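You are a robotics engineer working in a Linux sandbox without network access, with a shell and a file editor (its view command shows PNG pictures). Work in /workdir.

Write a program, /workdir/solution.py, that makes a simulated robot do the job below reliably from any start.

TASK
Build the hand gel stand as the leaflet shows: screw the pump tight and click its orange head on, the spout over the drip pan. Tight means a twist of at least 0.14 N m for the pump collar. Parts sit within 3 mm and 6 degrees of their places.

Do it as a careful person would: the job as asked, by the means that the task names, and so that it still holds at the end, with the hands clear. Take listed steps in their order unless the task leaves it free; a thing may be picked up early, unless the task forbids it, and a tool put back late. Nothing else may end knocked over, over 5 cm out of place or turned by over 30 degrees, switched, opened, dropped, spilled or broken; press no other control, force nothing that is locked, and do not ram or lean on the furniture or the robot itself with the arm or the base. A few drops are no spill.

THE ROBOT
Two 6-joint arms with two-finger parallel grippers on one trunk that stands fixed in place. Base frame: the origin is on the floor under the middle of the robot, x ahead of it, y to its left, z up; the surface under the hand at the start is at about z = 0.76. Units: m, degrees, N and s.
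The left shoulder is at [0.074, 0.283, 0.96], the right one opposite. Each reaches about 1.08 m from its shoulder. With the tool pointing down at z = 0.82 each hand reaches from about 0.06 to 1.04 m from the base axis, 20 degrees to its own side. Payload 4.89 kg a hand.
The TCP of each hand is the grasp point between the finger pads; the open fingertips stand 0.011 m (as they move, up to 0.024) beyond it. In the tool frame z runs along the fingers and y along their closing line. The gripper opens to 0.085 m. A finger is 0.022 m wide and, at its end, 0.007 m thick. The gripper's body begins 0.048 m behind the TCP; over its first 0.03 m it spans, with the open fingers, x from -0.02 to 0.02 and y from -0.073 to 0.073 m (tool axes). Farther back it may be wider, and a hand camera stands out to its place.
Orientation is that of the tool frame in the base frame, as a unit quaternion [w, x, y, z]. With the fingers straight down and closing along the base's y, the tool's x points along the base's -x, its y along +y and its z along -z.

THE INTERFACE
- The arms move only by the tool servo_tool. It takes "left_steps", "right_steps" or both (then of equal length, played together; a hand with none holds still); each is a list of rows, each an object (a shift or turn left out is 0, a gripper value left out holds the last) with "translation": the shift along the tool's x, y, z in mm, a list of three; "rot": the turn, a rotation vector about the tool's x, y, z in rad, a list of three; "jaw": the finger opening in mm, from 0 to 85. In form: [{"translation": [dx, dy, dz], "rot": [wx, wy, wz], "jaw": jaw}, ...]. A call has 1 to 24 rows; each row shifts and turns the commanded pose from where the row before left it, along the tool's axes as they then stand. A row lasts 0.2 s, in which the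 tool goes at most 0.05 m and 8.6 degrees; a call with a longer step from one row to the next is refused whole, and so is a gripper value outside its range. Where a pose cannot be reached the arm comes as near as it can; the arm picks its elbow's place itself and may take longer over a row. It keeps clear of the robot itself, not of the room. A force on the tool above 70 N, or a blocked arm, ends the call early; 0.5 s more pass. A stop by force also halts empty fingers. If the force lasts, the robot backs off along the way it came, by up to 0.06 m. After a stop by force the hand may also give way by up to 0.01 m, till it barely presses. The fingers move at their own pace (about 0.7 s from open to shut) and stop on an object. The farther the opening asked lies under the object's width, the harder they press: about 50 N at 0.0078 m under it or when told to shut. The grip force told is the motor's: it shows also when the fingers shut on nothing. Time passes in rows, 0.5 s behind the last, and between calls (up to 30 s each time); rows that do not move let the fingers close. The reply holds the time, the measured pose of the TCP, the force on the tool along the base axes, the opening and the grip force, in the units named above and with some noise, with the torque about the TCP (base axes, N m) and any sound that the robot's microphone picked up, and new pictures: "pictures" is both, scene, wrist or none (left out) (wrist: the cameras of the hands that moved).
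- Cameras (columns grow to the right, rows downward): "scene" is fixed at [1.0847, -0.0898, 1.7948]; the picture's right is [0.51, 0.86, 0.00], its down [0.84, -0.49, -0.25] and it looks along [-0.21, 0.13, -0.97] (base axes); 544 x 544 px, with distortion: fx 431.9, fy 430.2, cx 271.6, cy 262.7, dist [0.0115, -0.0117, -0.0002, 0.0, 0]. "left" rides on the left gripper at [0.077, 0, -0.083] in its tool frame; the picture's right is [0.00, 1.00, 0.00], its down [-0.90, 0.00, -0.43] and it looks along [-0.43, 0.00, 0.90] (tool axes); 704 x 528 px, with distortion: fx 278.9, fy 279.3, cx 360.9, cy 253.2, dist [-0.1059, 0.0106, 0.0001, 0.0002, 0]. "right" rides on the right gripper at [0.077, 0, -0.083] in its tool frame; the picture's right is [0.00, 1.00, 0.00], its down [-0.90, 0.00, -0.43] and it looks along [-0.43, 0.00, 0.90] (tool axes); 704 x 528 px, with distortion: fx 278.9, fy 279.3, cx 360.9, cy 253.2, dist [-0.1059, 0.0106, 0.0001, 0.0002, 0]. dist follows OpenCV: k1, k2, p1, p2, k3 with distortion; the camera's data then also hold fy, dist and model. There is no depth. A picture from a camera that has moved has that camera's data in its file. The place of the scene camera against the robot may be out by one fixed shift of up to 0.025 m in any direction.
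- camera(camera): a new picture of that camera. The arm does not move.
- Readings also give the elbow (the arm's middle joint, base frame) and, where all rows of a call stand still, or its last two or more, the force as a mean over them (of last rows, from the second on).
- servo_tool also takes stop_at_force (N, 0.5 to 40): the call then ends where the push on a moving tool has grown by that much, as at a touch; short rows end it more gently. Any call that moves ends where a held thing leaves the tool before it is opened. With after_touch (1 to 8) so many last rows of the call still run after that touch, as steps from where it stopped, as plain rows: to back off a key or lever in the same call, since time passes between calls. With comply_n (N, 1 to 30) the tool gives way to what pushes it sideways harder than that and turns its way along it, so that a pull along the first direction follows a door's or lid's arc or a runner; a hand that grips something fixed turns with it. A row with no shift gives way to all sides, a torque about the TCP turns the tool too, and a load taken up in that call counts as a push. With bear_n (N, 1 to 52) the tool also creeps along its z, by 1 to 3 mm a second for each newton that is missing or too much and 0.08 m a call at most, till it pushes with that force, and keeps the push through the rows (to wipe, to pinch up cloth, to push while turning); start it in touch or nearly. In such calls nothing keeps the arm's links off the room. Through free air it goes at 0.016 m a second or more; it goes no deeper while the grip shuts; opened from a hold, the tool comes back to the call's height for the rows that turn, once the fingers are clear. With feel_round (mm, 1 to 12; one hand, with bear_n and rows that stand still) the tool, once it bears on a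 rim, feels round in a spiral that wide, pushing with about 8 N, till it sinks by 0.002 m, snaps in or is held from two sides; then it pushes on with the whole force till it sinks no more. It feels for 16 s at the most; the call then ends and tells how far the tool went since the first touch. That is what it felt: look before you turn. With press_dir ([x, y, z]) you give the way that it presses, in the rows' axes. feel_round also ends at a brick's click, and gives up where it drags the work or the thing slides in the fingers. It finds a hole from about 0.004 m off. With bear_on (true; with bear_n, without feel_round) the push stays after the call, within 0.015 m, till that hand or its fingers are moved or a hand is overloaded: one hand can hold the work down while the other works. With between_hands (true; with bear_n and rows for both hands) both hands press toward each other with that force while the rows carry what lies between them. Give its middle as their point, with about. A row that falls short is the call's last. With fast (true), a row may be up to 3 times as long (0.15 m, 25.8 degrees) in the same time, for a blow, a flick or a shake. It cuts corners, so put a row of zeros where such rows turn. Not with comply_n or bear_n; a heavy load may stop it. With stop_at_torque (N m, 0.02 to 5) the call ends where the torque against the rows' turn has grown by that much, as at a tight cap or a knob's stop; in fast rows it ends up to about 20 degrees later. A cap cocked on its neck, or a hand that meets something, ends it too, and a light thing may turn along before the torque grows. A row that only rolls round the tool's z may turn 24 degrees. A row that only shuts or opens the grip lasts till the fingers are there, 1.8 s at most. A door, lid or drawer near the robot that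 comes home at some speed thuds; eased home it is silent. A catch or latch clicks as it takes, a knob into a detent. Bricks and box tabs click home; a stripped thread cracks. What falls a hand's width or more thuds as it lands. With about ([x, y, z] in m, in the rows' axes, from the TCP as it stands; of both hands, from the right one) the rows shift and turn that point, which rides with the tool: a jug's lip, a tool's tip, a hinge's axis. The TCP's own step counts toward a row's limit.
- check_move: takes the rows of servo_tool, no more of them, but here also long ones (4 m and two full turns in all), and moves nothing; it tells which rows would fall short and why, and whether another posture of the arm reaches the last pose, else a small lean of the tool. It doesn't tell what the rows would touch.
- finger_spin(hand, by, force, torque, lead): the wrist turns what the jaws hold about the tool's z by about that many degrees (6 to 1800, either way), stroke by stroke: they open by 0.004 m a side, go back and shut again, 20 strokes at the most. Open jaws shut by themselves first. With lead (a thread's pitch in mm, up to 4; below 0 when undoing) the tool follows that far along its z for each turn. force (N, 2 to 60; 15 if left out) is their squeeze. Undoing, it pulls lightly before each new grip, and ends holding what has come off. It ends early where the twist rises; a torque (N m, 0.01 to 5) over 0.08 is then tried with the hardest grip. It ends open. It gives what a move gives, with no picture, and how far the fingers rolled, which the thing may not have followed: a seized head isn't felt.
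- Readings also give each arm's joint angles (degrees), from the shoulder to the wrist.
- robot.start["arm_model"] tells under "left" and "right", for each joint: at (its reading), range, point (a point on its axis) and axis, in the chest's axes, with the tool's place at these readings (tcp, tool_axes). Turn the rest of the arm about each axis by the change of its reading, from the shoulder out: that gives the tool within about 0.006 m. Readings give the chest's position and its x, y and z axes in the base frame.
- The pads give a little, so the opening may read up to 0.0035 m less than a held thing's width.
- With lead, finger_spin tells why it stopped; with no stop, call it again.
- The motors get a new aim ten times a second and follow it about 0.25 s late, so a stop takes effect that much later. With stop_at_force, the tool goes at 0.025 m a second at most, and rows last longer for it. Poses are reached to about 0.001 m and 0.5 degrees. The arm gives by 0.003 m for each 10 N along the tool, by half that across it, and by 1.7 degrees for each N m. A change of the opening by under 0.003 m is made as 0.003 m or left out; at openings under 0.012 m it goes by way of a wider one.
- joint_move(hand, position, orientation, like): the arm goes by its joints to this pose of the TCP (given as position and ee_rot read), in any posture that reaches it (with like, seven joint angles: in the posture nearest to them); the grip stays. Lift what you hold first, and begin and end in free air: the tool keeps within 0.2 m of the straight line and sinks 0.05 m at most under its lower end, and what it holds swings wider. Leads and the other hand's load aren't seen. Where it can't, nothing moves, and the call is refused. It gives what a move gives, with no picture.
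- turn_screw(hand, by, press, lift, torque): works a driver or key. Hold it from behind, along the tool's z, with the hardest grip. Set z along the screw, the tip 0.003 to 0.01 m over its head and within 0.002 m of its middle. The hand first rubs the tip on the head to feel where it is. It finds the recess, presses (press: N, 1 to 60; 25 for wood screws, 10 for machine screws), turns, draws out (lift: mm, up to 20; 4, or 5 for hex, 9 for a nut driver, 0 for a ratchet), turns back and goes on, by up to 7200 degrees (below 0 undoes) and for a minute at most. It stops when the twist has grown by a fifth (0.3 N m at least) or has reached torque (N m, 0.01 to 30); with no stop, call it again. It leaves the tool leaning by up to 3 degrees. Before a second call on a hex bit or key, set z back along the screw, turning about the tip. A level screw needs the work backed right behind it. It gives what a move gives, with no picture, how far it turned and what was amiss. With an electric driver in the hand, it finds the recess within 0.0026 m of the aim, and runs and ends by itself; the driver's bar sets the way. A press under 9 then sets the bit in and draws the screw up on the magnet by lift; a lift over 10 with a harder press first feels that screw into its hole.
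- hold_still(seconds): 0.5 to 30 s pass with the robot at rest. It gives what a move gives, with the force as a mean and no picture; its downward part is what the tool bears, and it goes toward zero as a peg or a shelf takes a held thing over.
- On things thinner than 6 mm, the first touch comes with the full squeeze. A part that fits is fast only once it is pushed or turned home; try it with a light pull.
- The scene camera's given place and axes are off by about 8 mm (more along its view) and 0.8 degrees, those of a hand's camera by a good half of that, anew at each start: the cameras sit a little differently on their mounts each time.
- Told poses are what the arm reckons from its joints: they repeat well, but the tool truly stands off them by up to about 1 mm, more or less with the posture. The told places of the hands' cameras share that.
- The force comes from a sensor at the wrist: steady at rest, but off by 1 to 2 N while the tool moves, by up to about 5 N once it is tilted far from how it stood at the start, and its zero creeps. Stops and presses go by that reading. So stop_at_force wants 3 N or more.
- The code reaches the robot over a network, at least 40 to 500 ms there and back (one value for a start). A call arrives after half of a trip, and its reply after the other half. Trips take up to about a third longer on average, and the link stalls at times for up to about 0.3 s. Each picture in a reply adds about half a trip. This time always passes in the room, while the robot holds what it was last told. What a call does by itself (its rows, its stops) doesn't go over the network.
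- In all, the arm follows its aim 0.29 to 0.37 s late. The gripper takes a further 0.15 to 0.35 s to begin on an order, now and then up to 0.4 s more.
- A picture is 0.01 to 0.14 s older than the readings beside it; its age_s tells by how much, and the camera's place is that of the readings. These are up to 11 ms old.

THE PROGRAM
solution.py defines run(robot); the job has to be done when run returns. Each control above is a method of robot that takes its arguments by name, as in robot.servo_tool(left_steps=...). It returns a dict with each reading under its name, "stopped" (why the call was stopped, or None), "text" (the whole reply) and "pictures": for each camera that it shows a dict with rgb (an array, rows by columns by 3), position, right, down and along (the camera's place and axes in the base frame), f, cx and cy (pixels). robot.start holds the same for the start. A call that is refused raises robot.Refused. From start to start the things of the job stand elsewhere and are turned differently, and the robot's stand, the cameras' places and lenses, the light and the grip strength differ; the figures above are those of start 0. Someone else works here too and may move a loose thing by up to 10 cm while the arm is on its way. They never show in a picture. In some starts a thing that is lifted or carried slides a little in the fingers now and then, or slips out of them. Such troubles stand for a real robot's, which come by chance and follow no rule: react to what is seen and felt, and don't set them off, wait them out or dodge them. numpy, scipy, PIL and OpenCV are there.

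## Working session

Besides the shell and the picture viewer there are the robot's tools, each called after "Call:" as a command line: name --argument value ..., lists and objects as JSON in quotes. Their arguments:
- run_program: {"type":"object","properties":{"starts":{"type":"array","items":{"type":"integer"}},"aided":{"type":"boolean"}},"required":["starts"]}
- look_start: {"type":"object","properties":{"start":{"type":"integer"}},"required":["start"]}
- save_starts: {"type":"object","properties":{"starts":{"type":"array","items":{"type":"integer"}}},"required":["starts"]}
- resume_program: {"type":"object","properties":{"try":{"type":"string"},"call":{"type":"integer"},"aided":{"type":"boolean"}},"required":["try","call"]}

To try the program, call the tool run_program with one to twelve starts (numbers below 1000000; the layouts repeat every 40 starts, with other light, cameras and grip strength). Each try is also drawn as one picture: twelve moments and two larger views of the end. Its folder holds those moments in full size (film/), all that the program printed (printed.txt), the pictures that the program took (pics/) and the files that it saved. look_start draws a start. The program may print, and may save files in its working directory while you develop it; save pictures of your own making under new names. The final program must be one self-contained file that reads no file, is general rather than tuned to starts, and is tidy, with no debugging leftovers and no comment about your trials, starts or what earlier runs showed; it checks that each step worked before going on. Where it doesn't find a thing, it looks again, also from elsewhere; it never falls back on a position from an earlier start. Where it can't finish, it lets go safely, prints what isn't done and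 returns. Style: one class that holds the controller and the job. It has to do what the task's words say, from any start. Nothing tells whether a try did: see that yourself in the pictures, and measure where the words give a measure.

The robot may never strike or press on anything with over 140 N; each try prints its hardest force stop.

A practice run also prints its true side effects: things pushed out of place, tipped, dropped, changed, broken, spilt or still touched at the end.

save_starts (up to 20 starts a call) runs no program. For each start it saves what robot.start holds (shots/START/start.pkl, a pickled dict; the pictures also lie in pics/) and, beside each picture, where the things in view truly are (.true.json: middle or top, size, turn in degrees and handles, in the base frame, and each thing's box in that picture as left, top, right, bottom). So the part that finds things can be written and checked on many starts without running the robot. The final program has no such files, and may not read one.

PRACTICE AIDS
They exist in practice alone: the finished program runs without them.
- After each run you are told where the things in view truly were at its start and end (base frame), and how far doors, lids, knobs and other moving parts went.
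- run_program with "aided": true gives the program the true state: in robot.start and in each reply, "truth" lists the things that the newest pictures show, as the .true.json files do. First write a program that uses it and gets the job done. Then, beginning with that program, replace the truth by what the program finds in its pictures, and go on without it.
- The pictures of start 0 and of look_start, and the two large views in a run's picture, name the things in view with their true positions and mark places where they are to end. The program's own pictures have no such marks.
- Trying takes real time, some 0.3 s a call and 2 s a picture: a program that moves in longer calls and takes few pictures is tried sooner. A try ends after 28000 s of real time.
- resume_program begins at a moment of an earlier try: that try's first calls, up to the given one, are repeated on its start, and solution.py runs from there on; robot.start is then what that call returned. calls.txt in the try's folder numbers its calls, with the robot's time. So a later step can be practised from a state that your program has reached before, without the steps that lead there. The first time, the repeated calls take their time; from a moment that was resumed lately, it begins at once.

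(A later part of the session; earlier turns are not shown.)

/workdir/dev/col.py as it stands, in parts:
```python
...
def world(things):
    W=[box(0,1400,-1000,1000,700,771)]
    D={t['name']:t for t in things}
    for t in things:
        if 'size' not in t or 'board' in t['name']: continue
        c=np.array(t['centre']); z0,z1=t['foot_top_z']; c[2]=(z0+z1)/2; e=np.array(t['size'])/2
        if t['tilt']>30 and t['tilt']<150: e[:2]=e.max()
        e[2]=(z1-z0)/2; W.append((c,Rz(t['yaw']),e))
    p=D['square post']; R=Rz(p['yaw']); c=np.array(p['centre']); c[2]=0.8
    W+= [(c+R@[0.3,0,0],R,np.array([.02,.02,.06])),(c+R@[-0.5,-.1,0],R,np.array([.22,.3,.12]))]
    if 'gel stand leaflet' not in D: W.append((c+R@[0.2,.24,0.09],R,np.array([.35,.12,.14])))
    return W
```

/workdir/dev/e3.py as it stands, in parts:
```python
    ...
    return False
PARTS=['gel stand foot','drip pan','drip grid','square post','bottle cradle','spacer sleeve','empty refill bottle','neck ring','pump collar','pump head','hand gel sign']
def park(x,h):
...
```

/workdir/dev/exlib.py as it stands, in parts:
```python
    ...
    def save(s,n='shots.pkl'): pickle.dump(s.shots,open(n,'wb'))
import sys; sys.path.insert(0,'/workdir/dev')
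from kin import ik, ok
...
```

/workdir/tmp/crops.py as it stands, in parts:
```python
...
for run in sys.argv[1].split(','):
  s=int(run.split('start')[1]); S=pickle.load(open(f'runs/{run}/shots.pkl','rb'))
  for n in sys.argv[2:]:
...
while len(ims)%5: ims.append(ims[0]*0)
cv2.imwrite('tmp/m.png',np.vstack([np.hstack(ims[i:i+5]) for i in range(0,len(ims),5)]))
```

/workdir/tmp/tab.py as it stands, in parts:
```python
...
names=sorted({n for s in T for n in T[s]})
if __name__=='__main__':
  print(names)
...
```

View /workdir/tmp/m1.png

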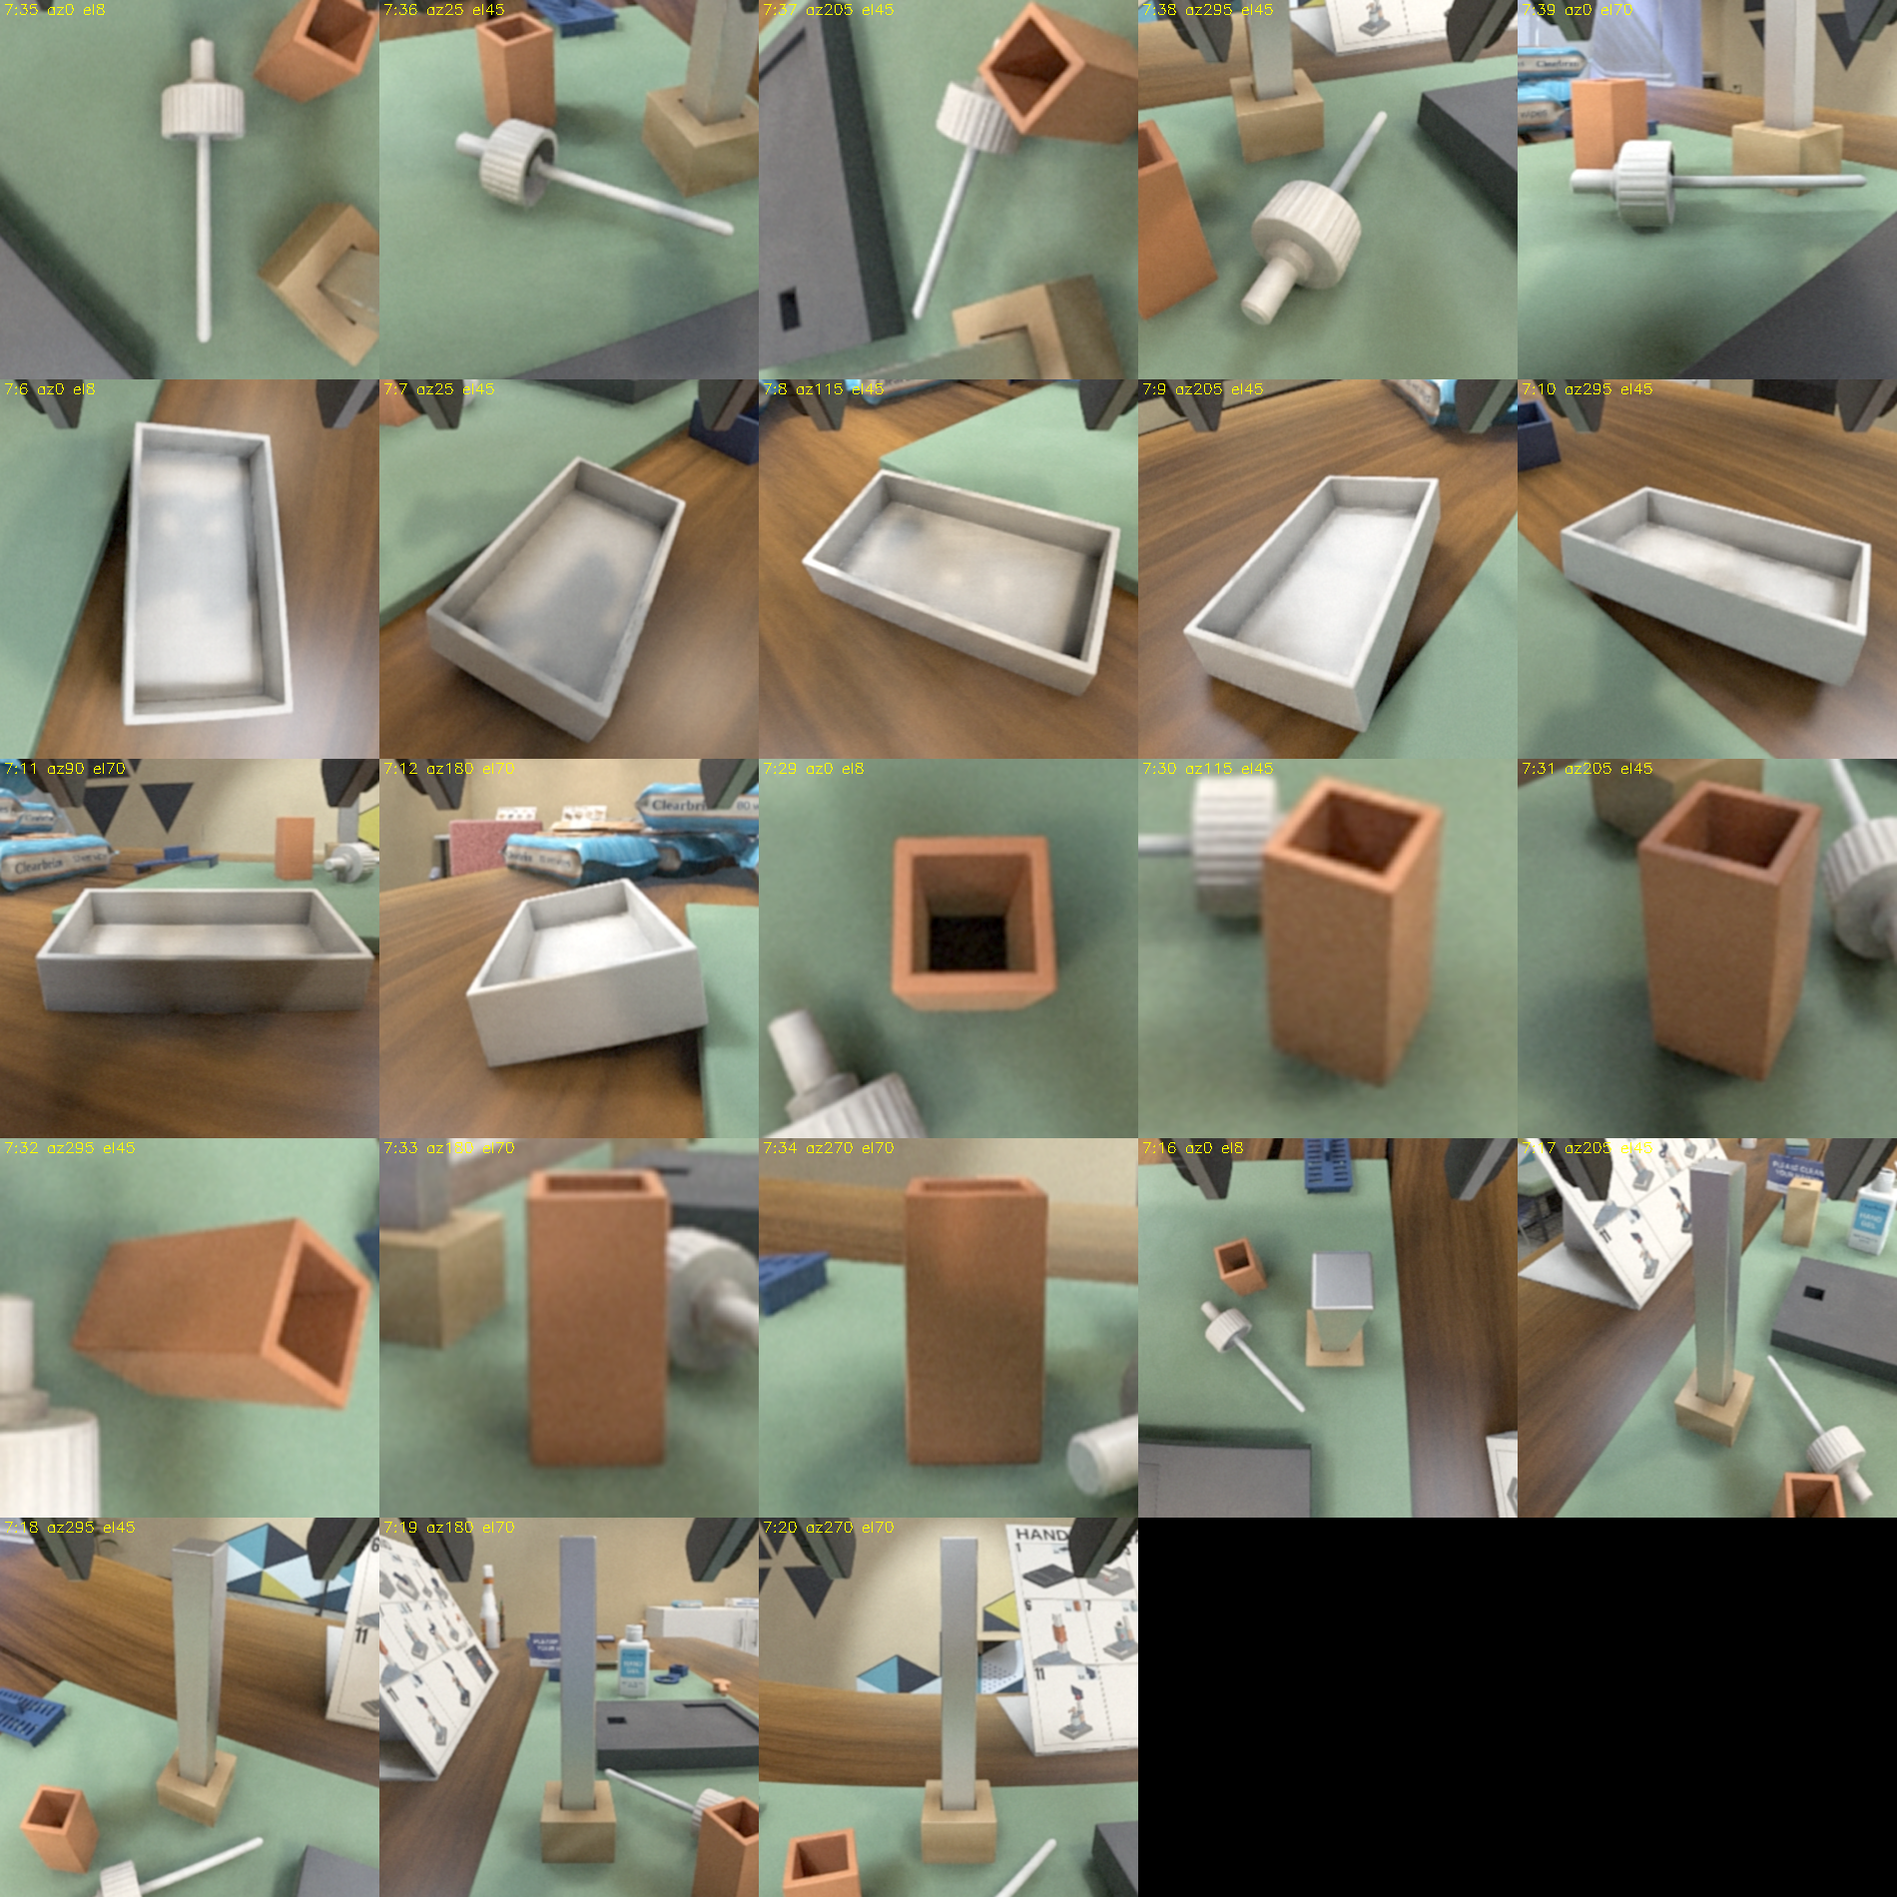

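View /workdir/tmp/m2.png

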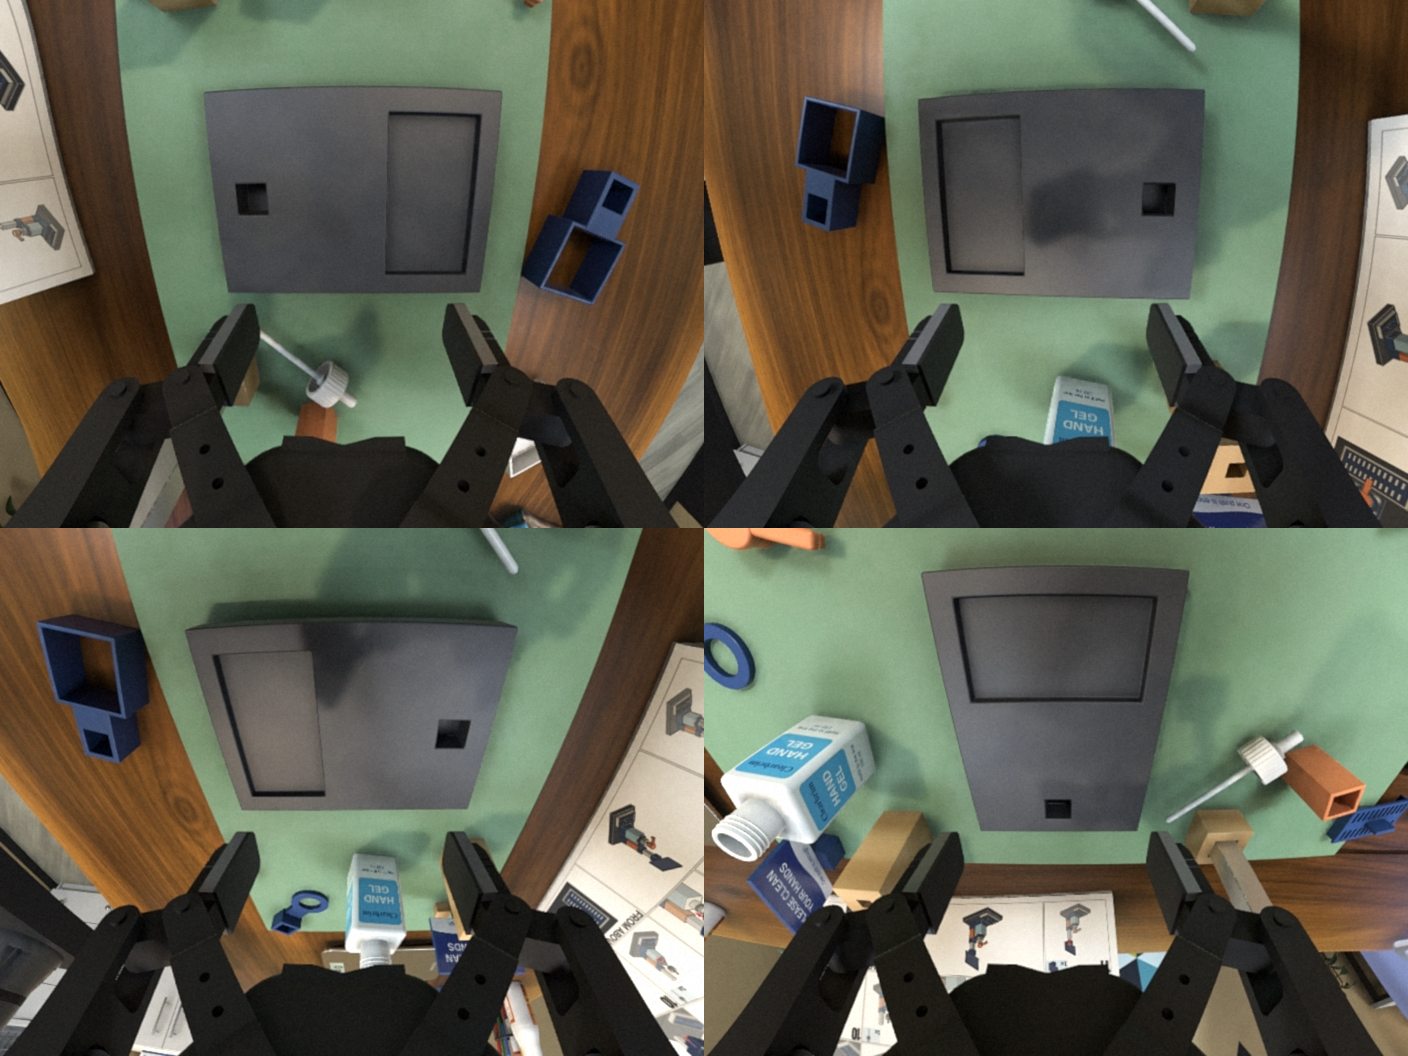

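```bash
cd /workdir
cat > dev/v0.py <<'E'
import numpy as np, cv2
from scipy.spatial.transform import Rotation as Ro
from scipy.ndimage import gaussian_filter1d
def pose(R=np.eye(3),p=(0,0,0)):
    T=np.eye(4);T[:3,:3]=R;T[:3,3]=p;return T
def apply(T,P): return P@T[:3,:3].T+T[:3,3]
inv=np.linalg.inv
def tw(x): return pose(Ro.from_rotvec(x[3:]).as_matrix(),x[:3])
def Rz(d): return Ro.from_euler('z',d,degrees=True).as_matrix()
# primitive: (round, cut, x0,x1,y0,y1,z0,z1)
def box(x0,x1,y,z0,z1,cut=0): 
    y0,y1=(-y,y) if np.isscalar(y) else y
    return [0,cut,x0,x1,y0,y1,z0,z1]
def cyl(x,r,z0,z1,cut=0): return [1,cut,x-r,x+r,-r,r,z0,z1]
class Shape:
    def __init__(s,prims,like=None,step=0.002):
        A=np.array(prims,float); s.round=A[:,0]==1; s.paint=A[:,0]==2; s.cut=A[:,1]>0; s.lo=A[:,2::2]/1000; s.hi=A[:,3::2]/1000
        s.c=(s.lo+s.hi)/2; s.e=(s.hi-s.lo)/2
        if like is None:
            K=[];U=[];D=[]
            for k in range(len(A)):
                if s.round[k]:
                    a=np.linspace(0,2*np.pi,max(8,int(2*np.pi*s.e[k,0]/step)),endpoint=False)
                    for z in(-1,1):
                        U+=list(np.c_[np.cos(a),np.sin(a),a*0+z]); D+=list(np.c_[-np.sin(a),np.cos(a),a*0])
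                else:
                    for ax in range(3):
                        n=int(2*s.e[k,ax]/step)
                        for a in(-1,1):
                            for b in(-1,1):
                                for t in (np.arange(1,n)/max(n,1)*2-1):
                                    U.append(np.roll([t,a,b],ax)); D.append(np.eye(3)[ax])
                K+=[k]*(len(U)-len(K))
            K=np.array(K);U=np.array(U);D=np.array(D); P=s.c[K]+U*s.e[K]
            a=np.where(s.round[K,None],np.cross(D,[0,0,1]),np.roll(D,1,1)); b=np.cross(D,a)
            n=sum(s.inside(P+1e-4*(i*a+j*b)).astype(int) for i in(-1,1) for j in(-1,1))
            keep=(n%2==1)|(s.paint[K]&(n==2))
            s.K,s.U,s.D=K[keep],U[keep],D[keep]
        else: s.K,s.U,s.D=like.K,like.U,like.D
        s.P=s.c[s.K]+s.U*s.e[s.K]
    def inside(s,P):
        q=(P[:,None]-s.c)/s.e
        m=(abs(q)<1).all(2)&(~s.round|(q[...,0]**2+q[...,1]**2<1))&~s.paint
        return m[:,~s.cut].any(1)&~m[:,s.cut].any(1)
    def blocked(s,eye,P,short=0.0006):
        d=P-eye; L=np.linalg.norm(d,axis=1); d=d/L[:,None]+1e-12
        e=s.e+np.where(s.cut,1e-4,-1e-4)[:,None]
        o=(eye-s.c)/e; v=d[:,None]/e
        a=(-1-o)/v; b=(1-o)/v; t0=np.minimum(a,b).max(2); t1=np.maximum(a,b).min(2)
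        A=v[...,0]**2+v[...,1]**2; B=v[...,0]*o[:,0]+v[...,1]*o[:,1]; C=o[:,0]**2+o[:,1]**2-1
        disc=B*B-A*C; r=np.sqrt(np.maximum(disc,0))
        t0=np.where(s.round,np.maximum(t0,(-B-r)/A),t0); t1=np.where(s.round,np.minimum(t1,(-B+r)/A),t1)
        t0=np.maximum(t0,0); t1=np.minimum(t1,(L-short)[:,None])
        pos=~s.cut&~s.paint
        hit=t1[:,pos]>t0[:,pos]+1e-6
        for k in np.flatnonzero(s.cut): hit&=~((t0[:,[k]]<=t0[:,pos])&(t1[:,[k]]>=t1[:,pos]))
        return hit.any(1)
    def edges(s,eye):
        K,U,D=[s.K],[s.U],[s.D]
        for k in np.flatnonzero(s.round&~s.cut):
            o=(eye-s.c[k])[:2]; r=np.hypot(*o)
            if r>s.e[k,0]*1.2:
                n=int(s.e[k,2]/0.001); t=np.arange(1,n)/max(n,1)*2-1
                for sg in(-1,1):
                    a=np.arctan2(o[1],o[0])+sg*np.arccos(s.e[k,0]/r)
                    K.append(np.full(len(t),k)); U.append(np.c_[t*0+np.cos(a),t*0+np.sin(a),t]); D.append(np.tile([0,0,1.],(len(t),1)))
        K,U,D=map(np.concatenate,(K,U,D)); P=s.c[K]+U*s.e[K]; m=~s.blocked(eye,P)
        return K[m],U[m],D[m],P[m]
def proj(p,Q):
    z=np.maximum(Q[...,2],1e-3); x,y=Q[...,0]/z,Q[...,1]/z; r2=np.minimum(x*x+y*y,4); d=p['dist']; k=1+d[0]*r2+d[1]*r2*r2
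    return np.stack([p['f']*(x*k+2*d[2]*x*y+d[3]*(r2+2*x*x))+p['cx'],p['fy']*(y*k+d[2]*(r2+2*y*y)+2*d[3]*x*y)+p['cy']],-1)
def camT(p):
    u,_,vt=np.linalg.svd(np.c_[p['right'],p['down'],p['along']]); return pose(u@vt,p['position'])
def search(img,u,n,L):
    t=np.arange(-L-2,L+2.01,0.5); tg=n[:,::-1]*[1,-1]
    prof=0
    for o in(-1.5,0,1.5):
        m=(u[:,None]+t[None,:,None]*n[:,None]+o*tg[:,None]).astype('f4'); prof=prof+cv2.remap(img,m,None,cv2.INTER_CUBIC,borderMode=cv2.BORDER_REPLICATE)/3
    g=np.linalg.norm(gaussian_filter1d(prof,1.2,axis=1,order=1),axis=2)*2
    a,b,c=g[:,3:-5],g[:,4:-4],g[:,5:-3]; t=t[4:-4]
    sc=np.where((b>=a)&(b>c),b*np.exp(-0.5*(t/(0.6*L))**2),0); k=sc.argmax(1); i=np.arange(len(u))
    a,b,c=a[i,k],b[i,k],c[i,k]
    return t[k]+0.25*(a-c)/np.minimum(a-2*b+c,-1e-6),np.where(sc[i,k]>0,b,0)
E
cat > dev/dims.py <<'E'
import sys,pickle,json; sys.path[:0]=['/workdir/dev','/workdir/tmp']
from v0 import *; from tab import T as TR
def models(d):
  return {
 'gel stand foot':[box(d('f.x0',-28),d('f.x1',158),d('f.y',68),0,d('f.h',24)),box(-d('f.hole',10.4),d('f.hole'),d('f.hole'),4,30,1),box(d('f.p0',87),d('f.p1',145),d('f.py',53),d('f.pz',18),30,1)],
 'drip pan':[box(-d('p.x',28),d('p.x'),d('p.y',52),0,d('p.h',21)),box(-d('p.ix',25.5),d('p.ix'),d('p.iy',49.5),d('p.z',3),30,1)],
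 'drip grid':[box(-d('g.x',24),d('g.x'),d('g.y',48),d('g.z0',10),d('g.z1',13)),box(-d('g.fx',2),d('g.fx'),d('g.fy',16),12,d('g.h',29))]+[box(-d('g.rx',22),d('g.rx'),sorted((s*d('g.r0',43),s*d('g.r1',46))),0,11) for s in(-1,1)]
     +[box(*sorted((s*d('g.s0',6),s*d('g.s1',19))),(i*d('g.pitch',8)-d('g.sw',1.8),i*d('g.pitch')+d('g.sw')),d('g.z0')-.01,15,1) for s in(-1,1) for i in range(-5,6)],
 'square post':[box(-d('o.w',10),d('o.w'),d('o.w'),0,d('o.h',190))],
 'bottle cradle':[box(-d('c.s',15),d('c.b0',28)+1,d('c.s'),0,d('c.h',30)),box(d('c.b0'),d('c.b1',84),d('c.y',28),0,d('c.h')),box(-d('c.i',10.5),d('c.i'),d('c.i'),-5,40,1),box(d('c.i0',31),d('c.i1',81),d('c.iy',25),-5,40,1)],
 'spacer sleeve':[box(-d('s.o',14),d('s.o'),d('s.o'),0,d('s.h',56)),box(-d('s.i',10.5),d('s.i'),d('s.i'),-5,60,1)],
 'empty refill bottle':[box(-d('b.w',23.5),d('b.w'),d('b.w'),0,d('b.h',88)),cyl(0,d('b.n',12),80,d('b.t',111)),cyl(0,d('b.i',10),20,120,1),[2,0,-d('b.lx',19),d('b.lx'),-24,24,d('b.l0',32),d('b.l1',76)],[2,0,-24,24,-d('b.lx'),d('b.lx'),d('b.l0'),d('b.l1')]],
 'neck ring':[box(-d('r.s',15),d('r.s'),d('r.s'),0,d('r.h',20)),box(14,40,d('r.y',12),0,d('r.t',5)),cyl(d('r.x',56),d('r.o',24),0,d('r.t')),box(-d('r.i',10.5),d('r.i'),d('r.i'),-5,40,1),cyl(d('r.x'),d('r.r',14),-5,10,1)],
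 'pump collar':[cyl(0,d('u.r',17),0,d('u.h',18)),cyl(0,d('u.i',13),-5,d('u.d',14),1),cyl(0,d('u.r2',7),17,d('u.h2',22)),cyl(0,d('u.s',4.5),20,d('u.t',38)),cyl(0,d('u.tr',3),d('u.b',-83),-5)],
 'pump head':[cyl(0,d('h.r0',13),0,13),cyl(0,d('h.r',14.3),d('h.z',12),d('h.h',19)),box(10,d('h.x',49.5),d('h.y',5),d('h.s0',11.5),d('h.s1',18)),box(d('h.n0',42),d('h.n1',49),d('h.ny',3.5),d('h.nz',7),13)],
 'hand gel sign':[box(-d('n.s',15),d('n.s'),d('n.s'),0,d('n.h',27)),box(-d('n.t',2),d('n.t'),d('n.y',55),d('n.z',26),d('n.H',90)),[2,0,-3,3,-55,55,d('n.z')+1,d('n.band',42)]],
  }
PAR={}
def mk(P):
    def d(n,v=None):
        if n not in P: P[n]=v
        return P[n]
    return models(d)
import os
if os.path.exists('tmp/par.json'): PAR.update(json.load(open('tmp/par.json')))
M0=mk(PAR)
SH={n:Shape(p) for n,p in M0.items()}
def truepose(n,t,flip=0,tiltdir=0):
    s=SH[n]; m=~s.cut&~s.paint; c=(s.lo[m].min(0)+s.hi[m].max(0))/2
    R=Rz(t['yaw']-90)
    if t['tilt']>0: a=np.radians(tiltdir); R=Ro.from_rotvec(R@[np.cos(a),np.sin(a),0]*np.radians(t['tilt'])).as_matrix()@R
    return pose(R,np.array(t['centre'])-R@c)
def corr(p,sh,Tco,L):
    K,U,D,P=sh.edges(inv(Tco)[:3,3]); u=proj(p,apply(Tco,P)); v=proj(p,apply(Tco,P+D*1e-3))-u; l=np.linalg.norm(v,axis=1)
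    m=(u>6).all(1)&(u[:,0]<698)&(u[:,1]<300)&(l>0.3)
    if not m.any(): return None
    n=(v/l[:,None])[m][:,::-1]*[1,-1]; t,g=search(p['img'],u[m],n,L)
    return K[m],U[m],n,u[m]+t[:,None]*n,np.minimum(g/6,1)*np.minimum(l[m]/2,1)
def load(run):
    S=pickle.load(open(f'runs/{run}/shots.pkl','rb'))
    for p in S: p['img']=p['rgb'].astype('f4'); p['T']=camT(p)
    return S
def solve(views,poses,cams,free,names=(),L=4,sig=0.5,iters=1,intr=None):
  for it in range(iters):
    sh={n:Shape(pr,SH[n]) for n,pr in mk(PAR).items()}
    keys=[('o',k) for k in poses]+([('c',k) for k in cams] if 'cam' in free else [])+([('v',i) for i in range(len(views))] if 'view' in free else [])
    off={k:6*i for i,k in enumerate(keys)}; N=6*len(keys); H=np.zeros((N+len(names),)*2); g=np.zeros(len(H)); dsh=[]
    for nm in names:
        Q=dict(PAR); Q[nm]+=0.05; dsh.append({n:Shape(pr,SH[n]) for n,pr in mk(Q).items()})
    st={}
    for i,(p,ok_,ck) in enumerate(views):
        n=ok_[1]; C=p['T']@cams[ck]@tw(p.get('dv',np.zeros(6))); Tco=inv(C)@poses[ok_]; c=corr(p,sh[n],Tco,L)
        if c is None: continue
        K,U,nn,uu,w=c; P=sh[n].c[K]+U*sh[n].e[K]
        f=lambda T,P=P:((proj(p,apply(T,P))-uu)*nn).sum(1)
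        r=f(Tco); J=[];I=[]
        for a in range(6):
            e=np.zeros(6);e[a]=1e-5
            J.append((f(Tco@tw(e))-r)/1e-5);I.append(off['o',ok_]+a); jc=(f(tw(-e)@Tco)-r)/1e-5
            if 'cam' in free: J.append(jc);I.append(off['c',ck]+a)
            if 'view' in free: J.append(jc);I.append(off['v',i]+a)
        for j,ds in enumerate(dsh): J.append((f(Tco,ds[n].c[K]+U*ds[n].e[K])-r)/0.05);I.append(N+j)
        J=np.array(J).T; w=w/(1+(r/sig)**2)**2; H[np.ix_(I,I)]+=J.T@(w[:,None]*J); g[I]+=J.T@(w*r)
        st.setdefault(ok_,[]).append(np.median(abs(r)))
    for k,o in off.items():
        if k[0]=='v':
            pr=1/np.array([.0002]*3+[.0007]*3)**2; H[o:o+6,o:o+6]+=np.diag(pr); g[o:o+6]+=pr*views[k[1]][0].get('dv',np.zeros(6))
    H+=np.diag(np.r_[np.tile([1e5]*3+[1e2]*3,len(keys)),np.ones(len(names))*3]); x=-np.linalg.solve(H,g)
    for k,o in off.items():
        if k[0]=='o': poses[k[1]]=poses[k[1]]@tw(x[o:o+6])
        if k[0]=='c': cams[k[1]]=cams[k[1]]@tw(x[o:o+6])
        if k[0]=='v': views[k[1]][0]['dv']=views[k[1]][0].get('dv',np.zeros(6))+x[o:o+6]
    for j,nm in enumerate(names): PAR[nm]+=x[N+j]
  return st
def draw(p,n,Tco,size=380):
    sh=Shape(mk(PAR)[n],SH[n]); P=sh.edges(inv(Tco)[:3,3])[3]; u=proj(p,apply(Tco,P)); c=(u.min(0)+u.max(0))/2; r=(u.max(0)-u.min(0)).max()*0.55; k=size/2/r
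    im=cv2.warpAffine(p['rgb'],np.array([[k,0,size/2-k*c[0]],[0,k,size/2-k*c[1]]]),(size,size),flags=cv2.INTER_CUBIC)[...,::-1]; im=(255*(im/255.)**0.7).astype('u1').copy()
    for q in (u-c)*k+size/2: cv2.circle(im,tuple((q*16).astype(int)),14,(0,0,255),-1,cv2.LINE_AA,4)
    return im
def sheet(ims,f='tmp/m.png',c=5):
    ims=list(ims)
    while len(ims)%c: ims.append(ims[0]*0)
    cv2.imwrite(f,np.vstack([np.hstack(ims[i:i+c]) for i in range(0,len(ims),c)]))
if __name__=='__main__':
    views=[];poses={};cams={}
    for s in (16,7):
        for p in load(f'006_start{s}'):
            views.append((p,(s,p['tag']),(s,p['cam']))); cams[s,p['cam']]=np.eye(4); poses[s,p['tag']]=truepose(p['tag'],TR[s][p['tag']])
    flat=[v for v in views if TR[v[1][0]][v[1][1]]['tilt']==0 and any(k in v[1][1] for k in('foot','cradle','sleeve','ring'))]
    P1={k:poses[k] for k in {v[1] for v in flat}}
    for L,sg in((20,10),(12,5),(8,3),(5,1.5),(4,1)):
        st=solve(flat,P1,cams,['cam'],L=L,sig=sg,iters=3)
    poses.update(P1)
    for k in cams: print(k,(cams[k][:3,3]*1000).round(1),np.degrees(Ro.from_matrix(cams[k][:3,:3]).as_rotvec()).round(2))
    for k in poses:
        t=TR[k[0]][k[1]]; V=[v for v in views if v[1]==k]; best=None
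        for td in ([0] if t['tilt']==0 else range(0,360,45 if t['tilt']<45 else 90)):
            P={k:truepose(k[1],t,0,td)}
            for L,sg in((10,4),(6,2),(4,1)): st=solve(V,P,cams,[],L=L,sig=sg,iters=2)
            e=np.mean(st.get(k,[9]))
            if best is None or e<best[0]: best=(e,P[k],td)
        poses[k]=best[1]; print(k,round(best[0],2),best[2])
    pickle.dump((poses,cams),open('tmp/fit0.pkl','wb'))
E
time python3 dev/dims.py
```

```text
(16, 'left') [ 0.7  0.2 -2. ] [-0.02  0.05 -0.28]
(16, 'right') [-5.5 -0.3 -6.5] [-0.02  0.04  0.42]
(7, 'left') [ 4.2 -0.9 -8.8] [-0.13  0.28  0.09]
(7, 'right') [  0.4   0.7 -12.2] [-0.69  0.09  0.21]
(16, 'gel stand foot') 0.42 0
(16, 'drip pan') 0.49 0
(16, 'drip grid') 0.7 0
(16, 'square post') 0.6 0
(16, 'bottle cradle') 0.39 0
(16, 'spacer sleeve') 0.42 0
(16, 'empty refill bottle') 1.24 0
(16, 'neck ring') 0.44 0
(16, 'pump collar') 0.66 0
(16, 'pump head') 0.62 0
(16, 'hand gel sign') 0.63 0
(7, 'gel stand foot') 0.53 0
(7, 'drip pan') 0.49 270
(7, 'drip grid') 0.64 225
(7, 'square post') 0.61 0
(7, 'bottle cradle') 0.44 0
(7, 'spacer sleeve') 0.49 0
(7, 'pump collar') 1.0 90
(7, 'empty refill bottle') 1.13 0
(7, 'neck ring') 0.46 0
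(7, 'pump head') 0.54 0
(7, 'hand gel sign') 0.64 0
real	0m8.732s
user	0m7.882s
sys	0m0.937s
```

```bash
cd /workdir; cat > dev/dims2.py <<'E'
from dims import *
poses,cams=pickle.load(open('tmp/fit0.pkl','rb'))
views=[]
for s in (16,7):
    for p in load(f'006_start{s}'): views.append((p,(s,p['tag']),(s,p['cam'])))
names=list(PAR)
for L,sg in((7,2.5),(5,1.5),(4,0.8),(3,0.6)):
    st=solve(views,poses,cams,['cam','view'],names,L=L,sig=sg,iters=3)
print({k:round(v,2) for k,v in PAR.items()})
for k in cams: print(k,(cams[k][:3,3]*1000).round(1),np.degrees(Ro.from_matrix(cams[k][:3,:3]).as_rotvec()).round(2))
for k in poses:
    s=Shape(mk(PAR)[k[1]],SH[k[1]]); m=~s.cut&~s.paint; c=(s.lo[m].min(0)+s.hi[m].max(0))/2
    print(k,np.round(np.mean(st[k]),2),((apply(poses[k],c)-TR[k[0]][k[1]]['centre'])*1000).round(1),Ro.from_matrix(poses[k][:3,:3]).as_euler('xyz',degrees=True).round(1),(poses[k][2,3]*1000).round(1))
dv=np.array([v[0]['dv'] for v in views]); print(dv.std(0)*1000)
json.dump(PAR,open('tmp/par1.json','w')); pickle.dump((poses,cams,dv),open('tmp/fit1.pkl','wb'))
ims=[]
for n in SH:
    V=[v for v in views if v[1][1]==n and v[1][0]==(7 if 'collar' in n else 16)]
    for p,k,ck in V[1::max(1,len(V)-2)][:2] if 'collar' not in n else V[::2]:
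        ims.append(draw(p,n,inv(p['T']@cams[ck]@tw(p['dv']))@poses[k]))
sheet(ims)
E
time python3 dev/dims2.py
```

```text
{'f.x0': np.float64(-27.25), 'f.x1': np.float64(157.97), 'f.y': np.float64(67.55), 'f.h': np.float64(21.98), 'f.hole': np.float64(11.41), 'f.p0': np.float64(84.27), 'f.p1': np.float64(145.26), 'f.py': np.float64(55.57), 'f.pz': np.float64(13.64), 'p.x': np.float64(27.81), 'p.y': np.float64(51.74), 'p.h': np.float64(20.09), 'p.ix': np.float64(24.94), 'p.iy': np.float64(48.81), 'p.z': np.float64(3.64), 'g.x': np.float64(23.95), 'g.y': np.float64(47.82), 'g.z0': np.float64(13.14), 'g.z1': np.float64(13.14), 'g.fx': np.float64(1.97), 'g.fy': np.float64(15.41), 'g.h': np.float64(28.8), 'g.rx': np.float64(22.1), 'g.r0': np.float64(42.49), 'g.r1': np.float64(45.89), 'g.s0': np.float64(6.49), 'g.s1': np.float64(19.2), 'g.pitch': np.float64(7.98), 'g.sw': np.float64(1.96), 'o.w': np.float64(9.72), 'o.h': np.float64(185.81), 'c.s': np.float64(14.76), 'c.b0': np.float64(28.09), 'c.h': np.float64(29.29), 'c.b1': np.float64(83.42), 'c.y': np.float64(27.68), 'c.i': np.float64(10.24), 'c.i0': np.float64(30.92), 'c.i1': np.float64(80.33), 'c.iy': np.float64(24.6), 's.o': np.float64(13.58), 's.h': np.float64(55.59), 's.i': np.float64(10.58), 'b.w': np.float64(23.13), 'b.h': np.float64(84.67), 'b.n': np.float64(12.42), 'b.t': np.float64(109.1), 'b.i': np.float64(7.29), 'b.lx': np.float64(19.0), 'b.l0': np.float64(32.0), 'b.l1': np.float64(76.0), 'r.s': np.float64(14.73), 'r.h': np.float64(19.45), 'r.y': np.float64(11.93), 'r.t': np.float64(5.57), 'r.x': np.float64(55.88), 'r.o': np.float64(23.92), 'r.i': np.float64(10.28), 'r.r': np.float64(14.0), 'u.r': np.float64(16.72), 'u.h': np.float64(18.73), 'u.i': np.float64(13.0), 'u.d': np.float64(14.0), 'u.r2': np.float64(7.91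), 'u.h2': np.float64(22.87), 'u.s': np.float64(4.96), 'u.t': np.float64(39.84), 'u.tr': np.float64(2.47), 'u.b': np.float64(-79.01), 'h.r0': np.float64(12.95), 'h.r': np.float64(14.17), 'h.z': np.float64(11.62), 'h.h': np.float64(18.34), 'h.x': np.float64(49.3), 'h.y': np.float64(4.52), 'h.s0': np.float64(12.19), 'h.s1': np.float64(17.53), 'h.n0': np.float64(43.19), 'h.n1': np.float64(49.69), 'h.ny': np.float64(3.66), 'h.nz': np.float64(7.62), 'n.s': np.float64(14.82), 'n.h': np.float64(25.07), 'n.t': np.float64(2.46), 'n.y': np.float64(54.56), 'n.z': np.float64(25.72), 'n.H': np.float64(88.78), 'n.band': np.float64(42.0)}
(16, 'left') [ 0.5 -0.2 -0.6] [-0.03  0.11 -0.37]
(16, 'right') [-5.5 -0.9 -5.2] [-0.04  0.11  0.34]
(7, 'left') [ 4.1 -1.2 -7.1] [-0.13  0.29  0.15]
(7, 'right') [  0.5   0.7 -10.8] [-0.62  0.1   0.22]
(16, 'gel stand foot') 0.2 [-0.4 -0.2  0.7] [1.0e-01 0.0e+00 1.8e+02] 772.7
(16, 'drip pan') 0.22 [-0.3 -0.1  0.4] [-1.000e-01  2.000e-01 -1.659e+02] 771.4
(16, 'drip grid') 0.18 [-0.3 -0.2 -0.1] [-1.000e-01  1.000e-01 -1.086e+02] 770.5
(16, 'square post') 0.37 [-0.1 -0.2  1.6] [ 1.000e-01  0.000e+00 -1.798e+02] 774.7
(16, 'bottle cradle') 0.24 [-0.6 -0.1 -0.2] [ 0.1  0.1 18.4] 771.2
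(16, 'spacer sleeve') 0.25 [-0.4 -0.1  0.2] [  0.2   0.1 -86.3] 760.4
(16, 'empty refill bottle') 0.75 [-0.1 -0.1  0.4] [-0.2  0.6 45.7] 771.8
(16, 'neck ring') 0.2 [-0.2  0.1 -0.4] [-0.2  0.1 54.9] 771.0
(16, 'pump collar') 0.38 [-1.2 -1.8  1. ] [ 89.6   0.  174.6] 778.1
(16, 'pump head') 0.35 [ 0.3 -0.7 -0.2] [   0.2    0.5 -173.2] 759.8
(16, 'hand gel sign') 0.33 [ 0.  -0.6 -0.5] [  0.  -0. -72.] 771.1
(7, 'gel stand foot') 0.2 [-0.1  0.1  1.3] [-0.0e+00  1.0e-01 -1.8e+02] 773.4
(7, 'drip pan') 0.2 [ 0.1 -0.2  0.2] [  0.1 -12.   16.2] 766.4
(7, 'drip grid') 0.19 [-0.2 -0.8  0.3] [-6.8 -0.1  2.2] 766.0
(7, 'square post') 0.44 [-0.1 -0.5 -0.2] [-1.000e-01  1.000e-01 -1.793e+02] 772.9
(7, 'bottle cradle') 0.26 [0.3 0.1 0.4] [-0.  -0.  72.4] 760.7
(7, 'spacer sleeve') 0.24 [-0.1 -0.3  0.6] [  -0.     0.3 -160.3] 771.9
(7, 'pump collar') 0.35 [0.2 0.1 0.5] [-79.9  89.9  56. ] 788.5
(7, 'empty refill bottle') 0.74 [ 0.7 -0.   1.6] [  -0.5    0.6 -100.1] 773.0
(7, 'neck ring') 0.2 [0.6 0.9 0. ] [-0.1  0.  49.1] 771.3
(7, 'pump head') 0.32 [0.3 0.2 0. ] [-0.9  0.4 70.1] 771.0
(7, 'hand gel sign') 0.24 [ 0.2  0.2 -0.1] [  -0.     0.2 -102.5] 771.5
[0.12859247 0.10481548 0.08969306 0.23997926 0.2490986  0.09872785]
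real	0m11.238s
user	0m21.003s
sys	0m0.599s
```

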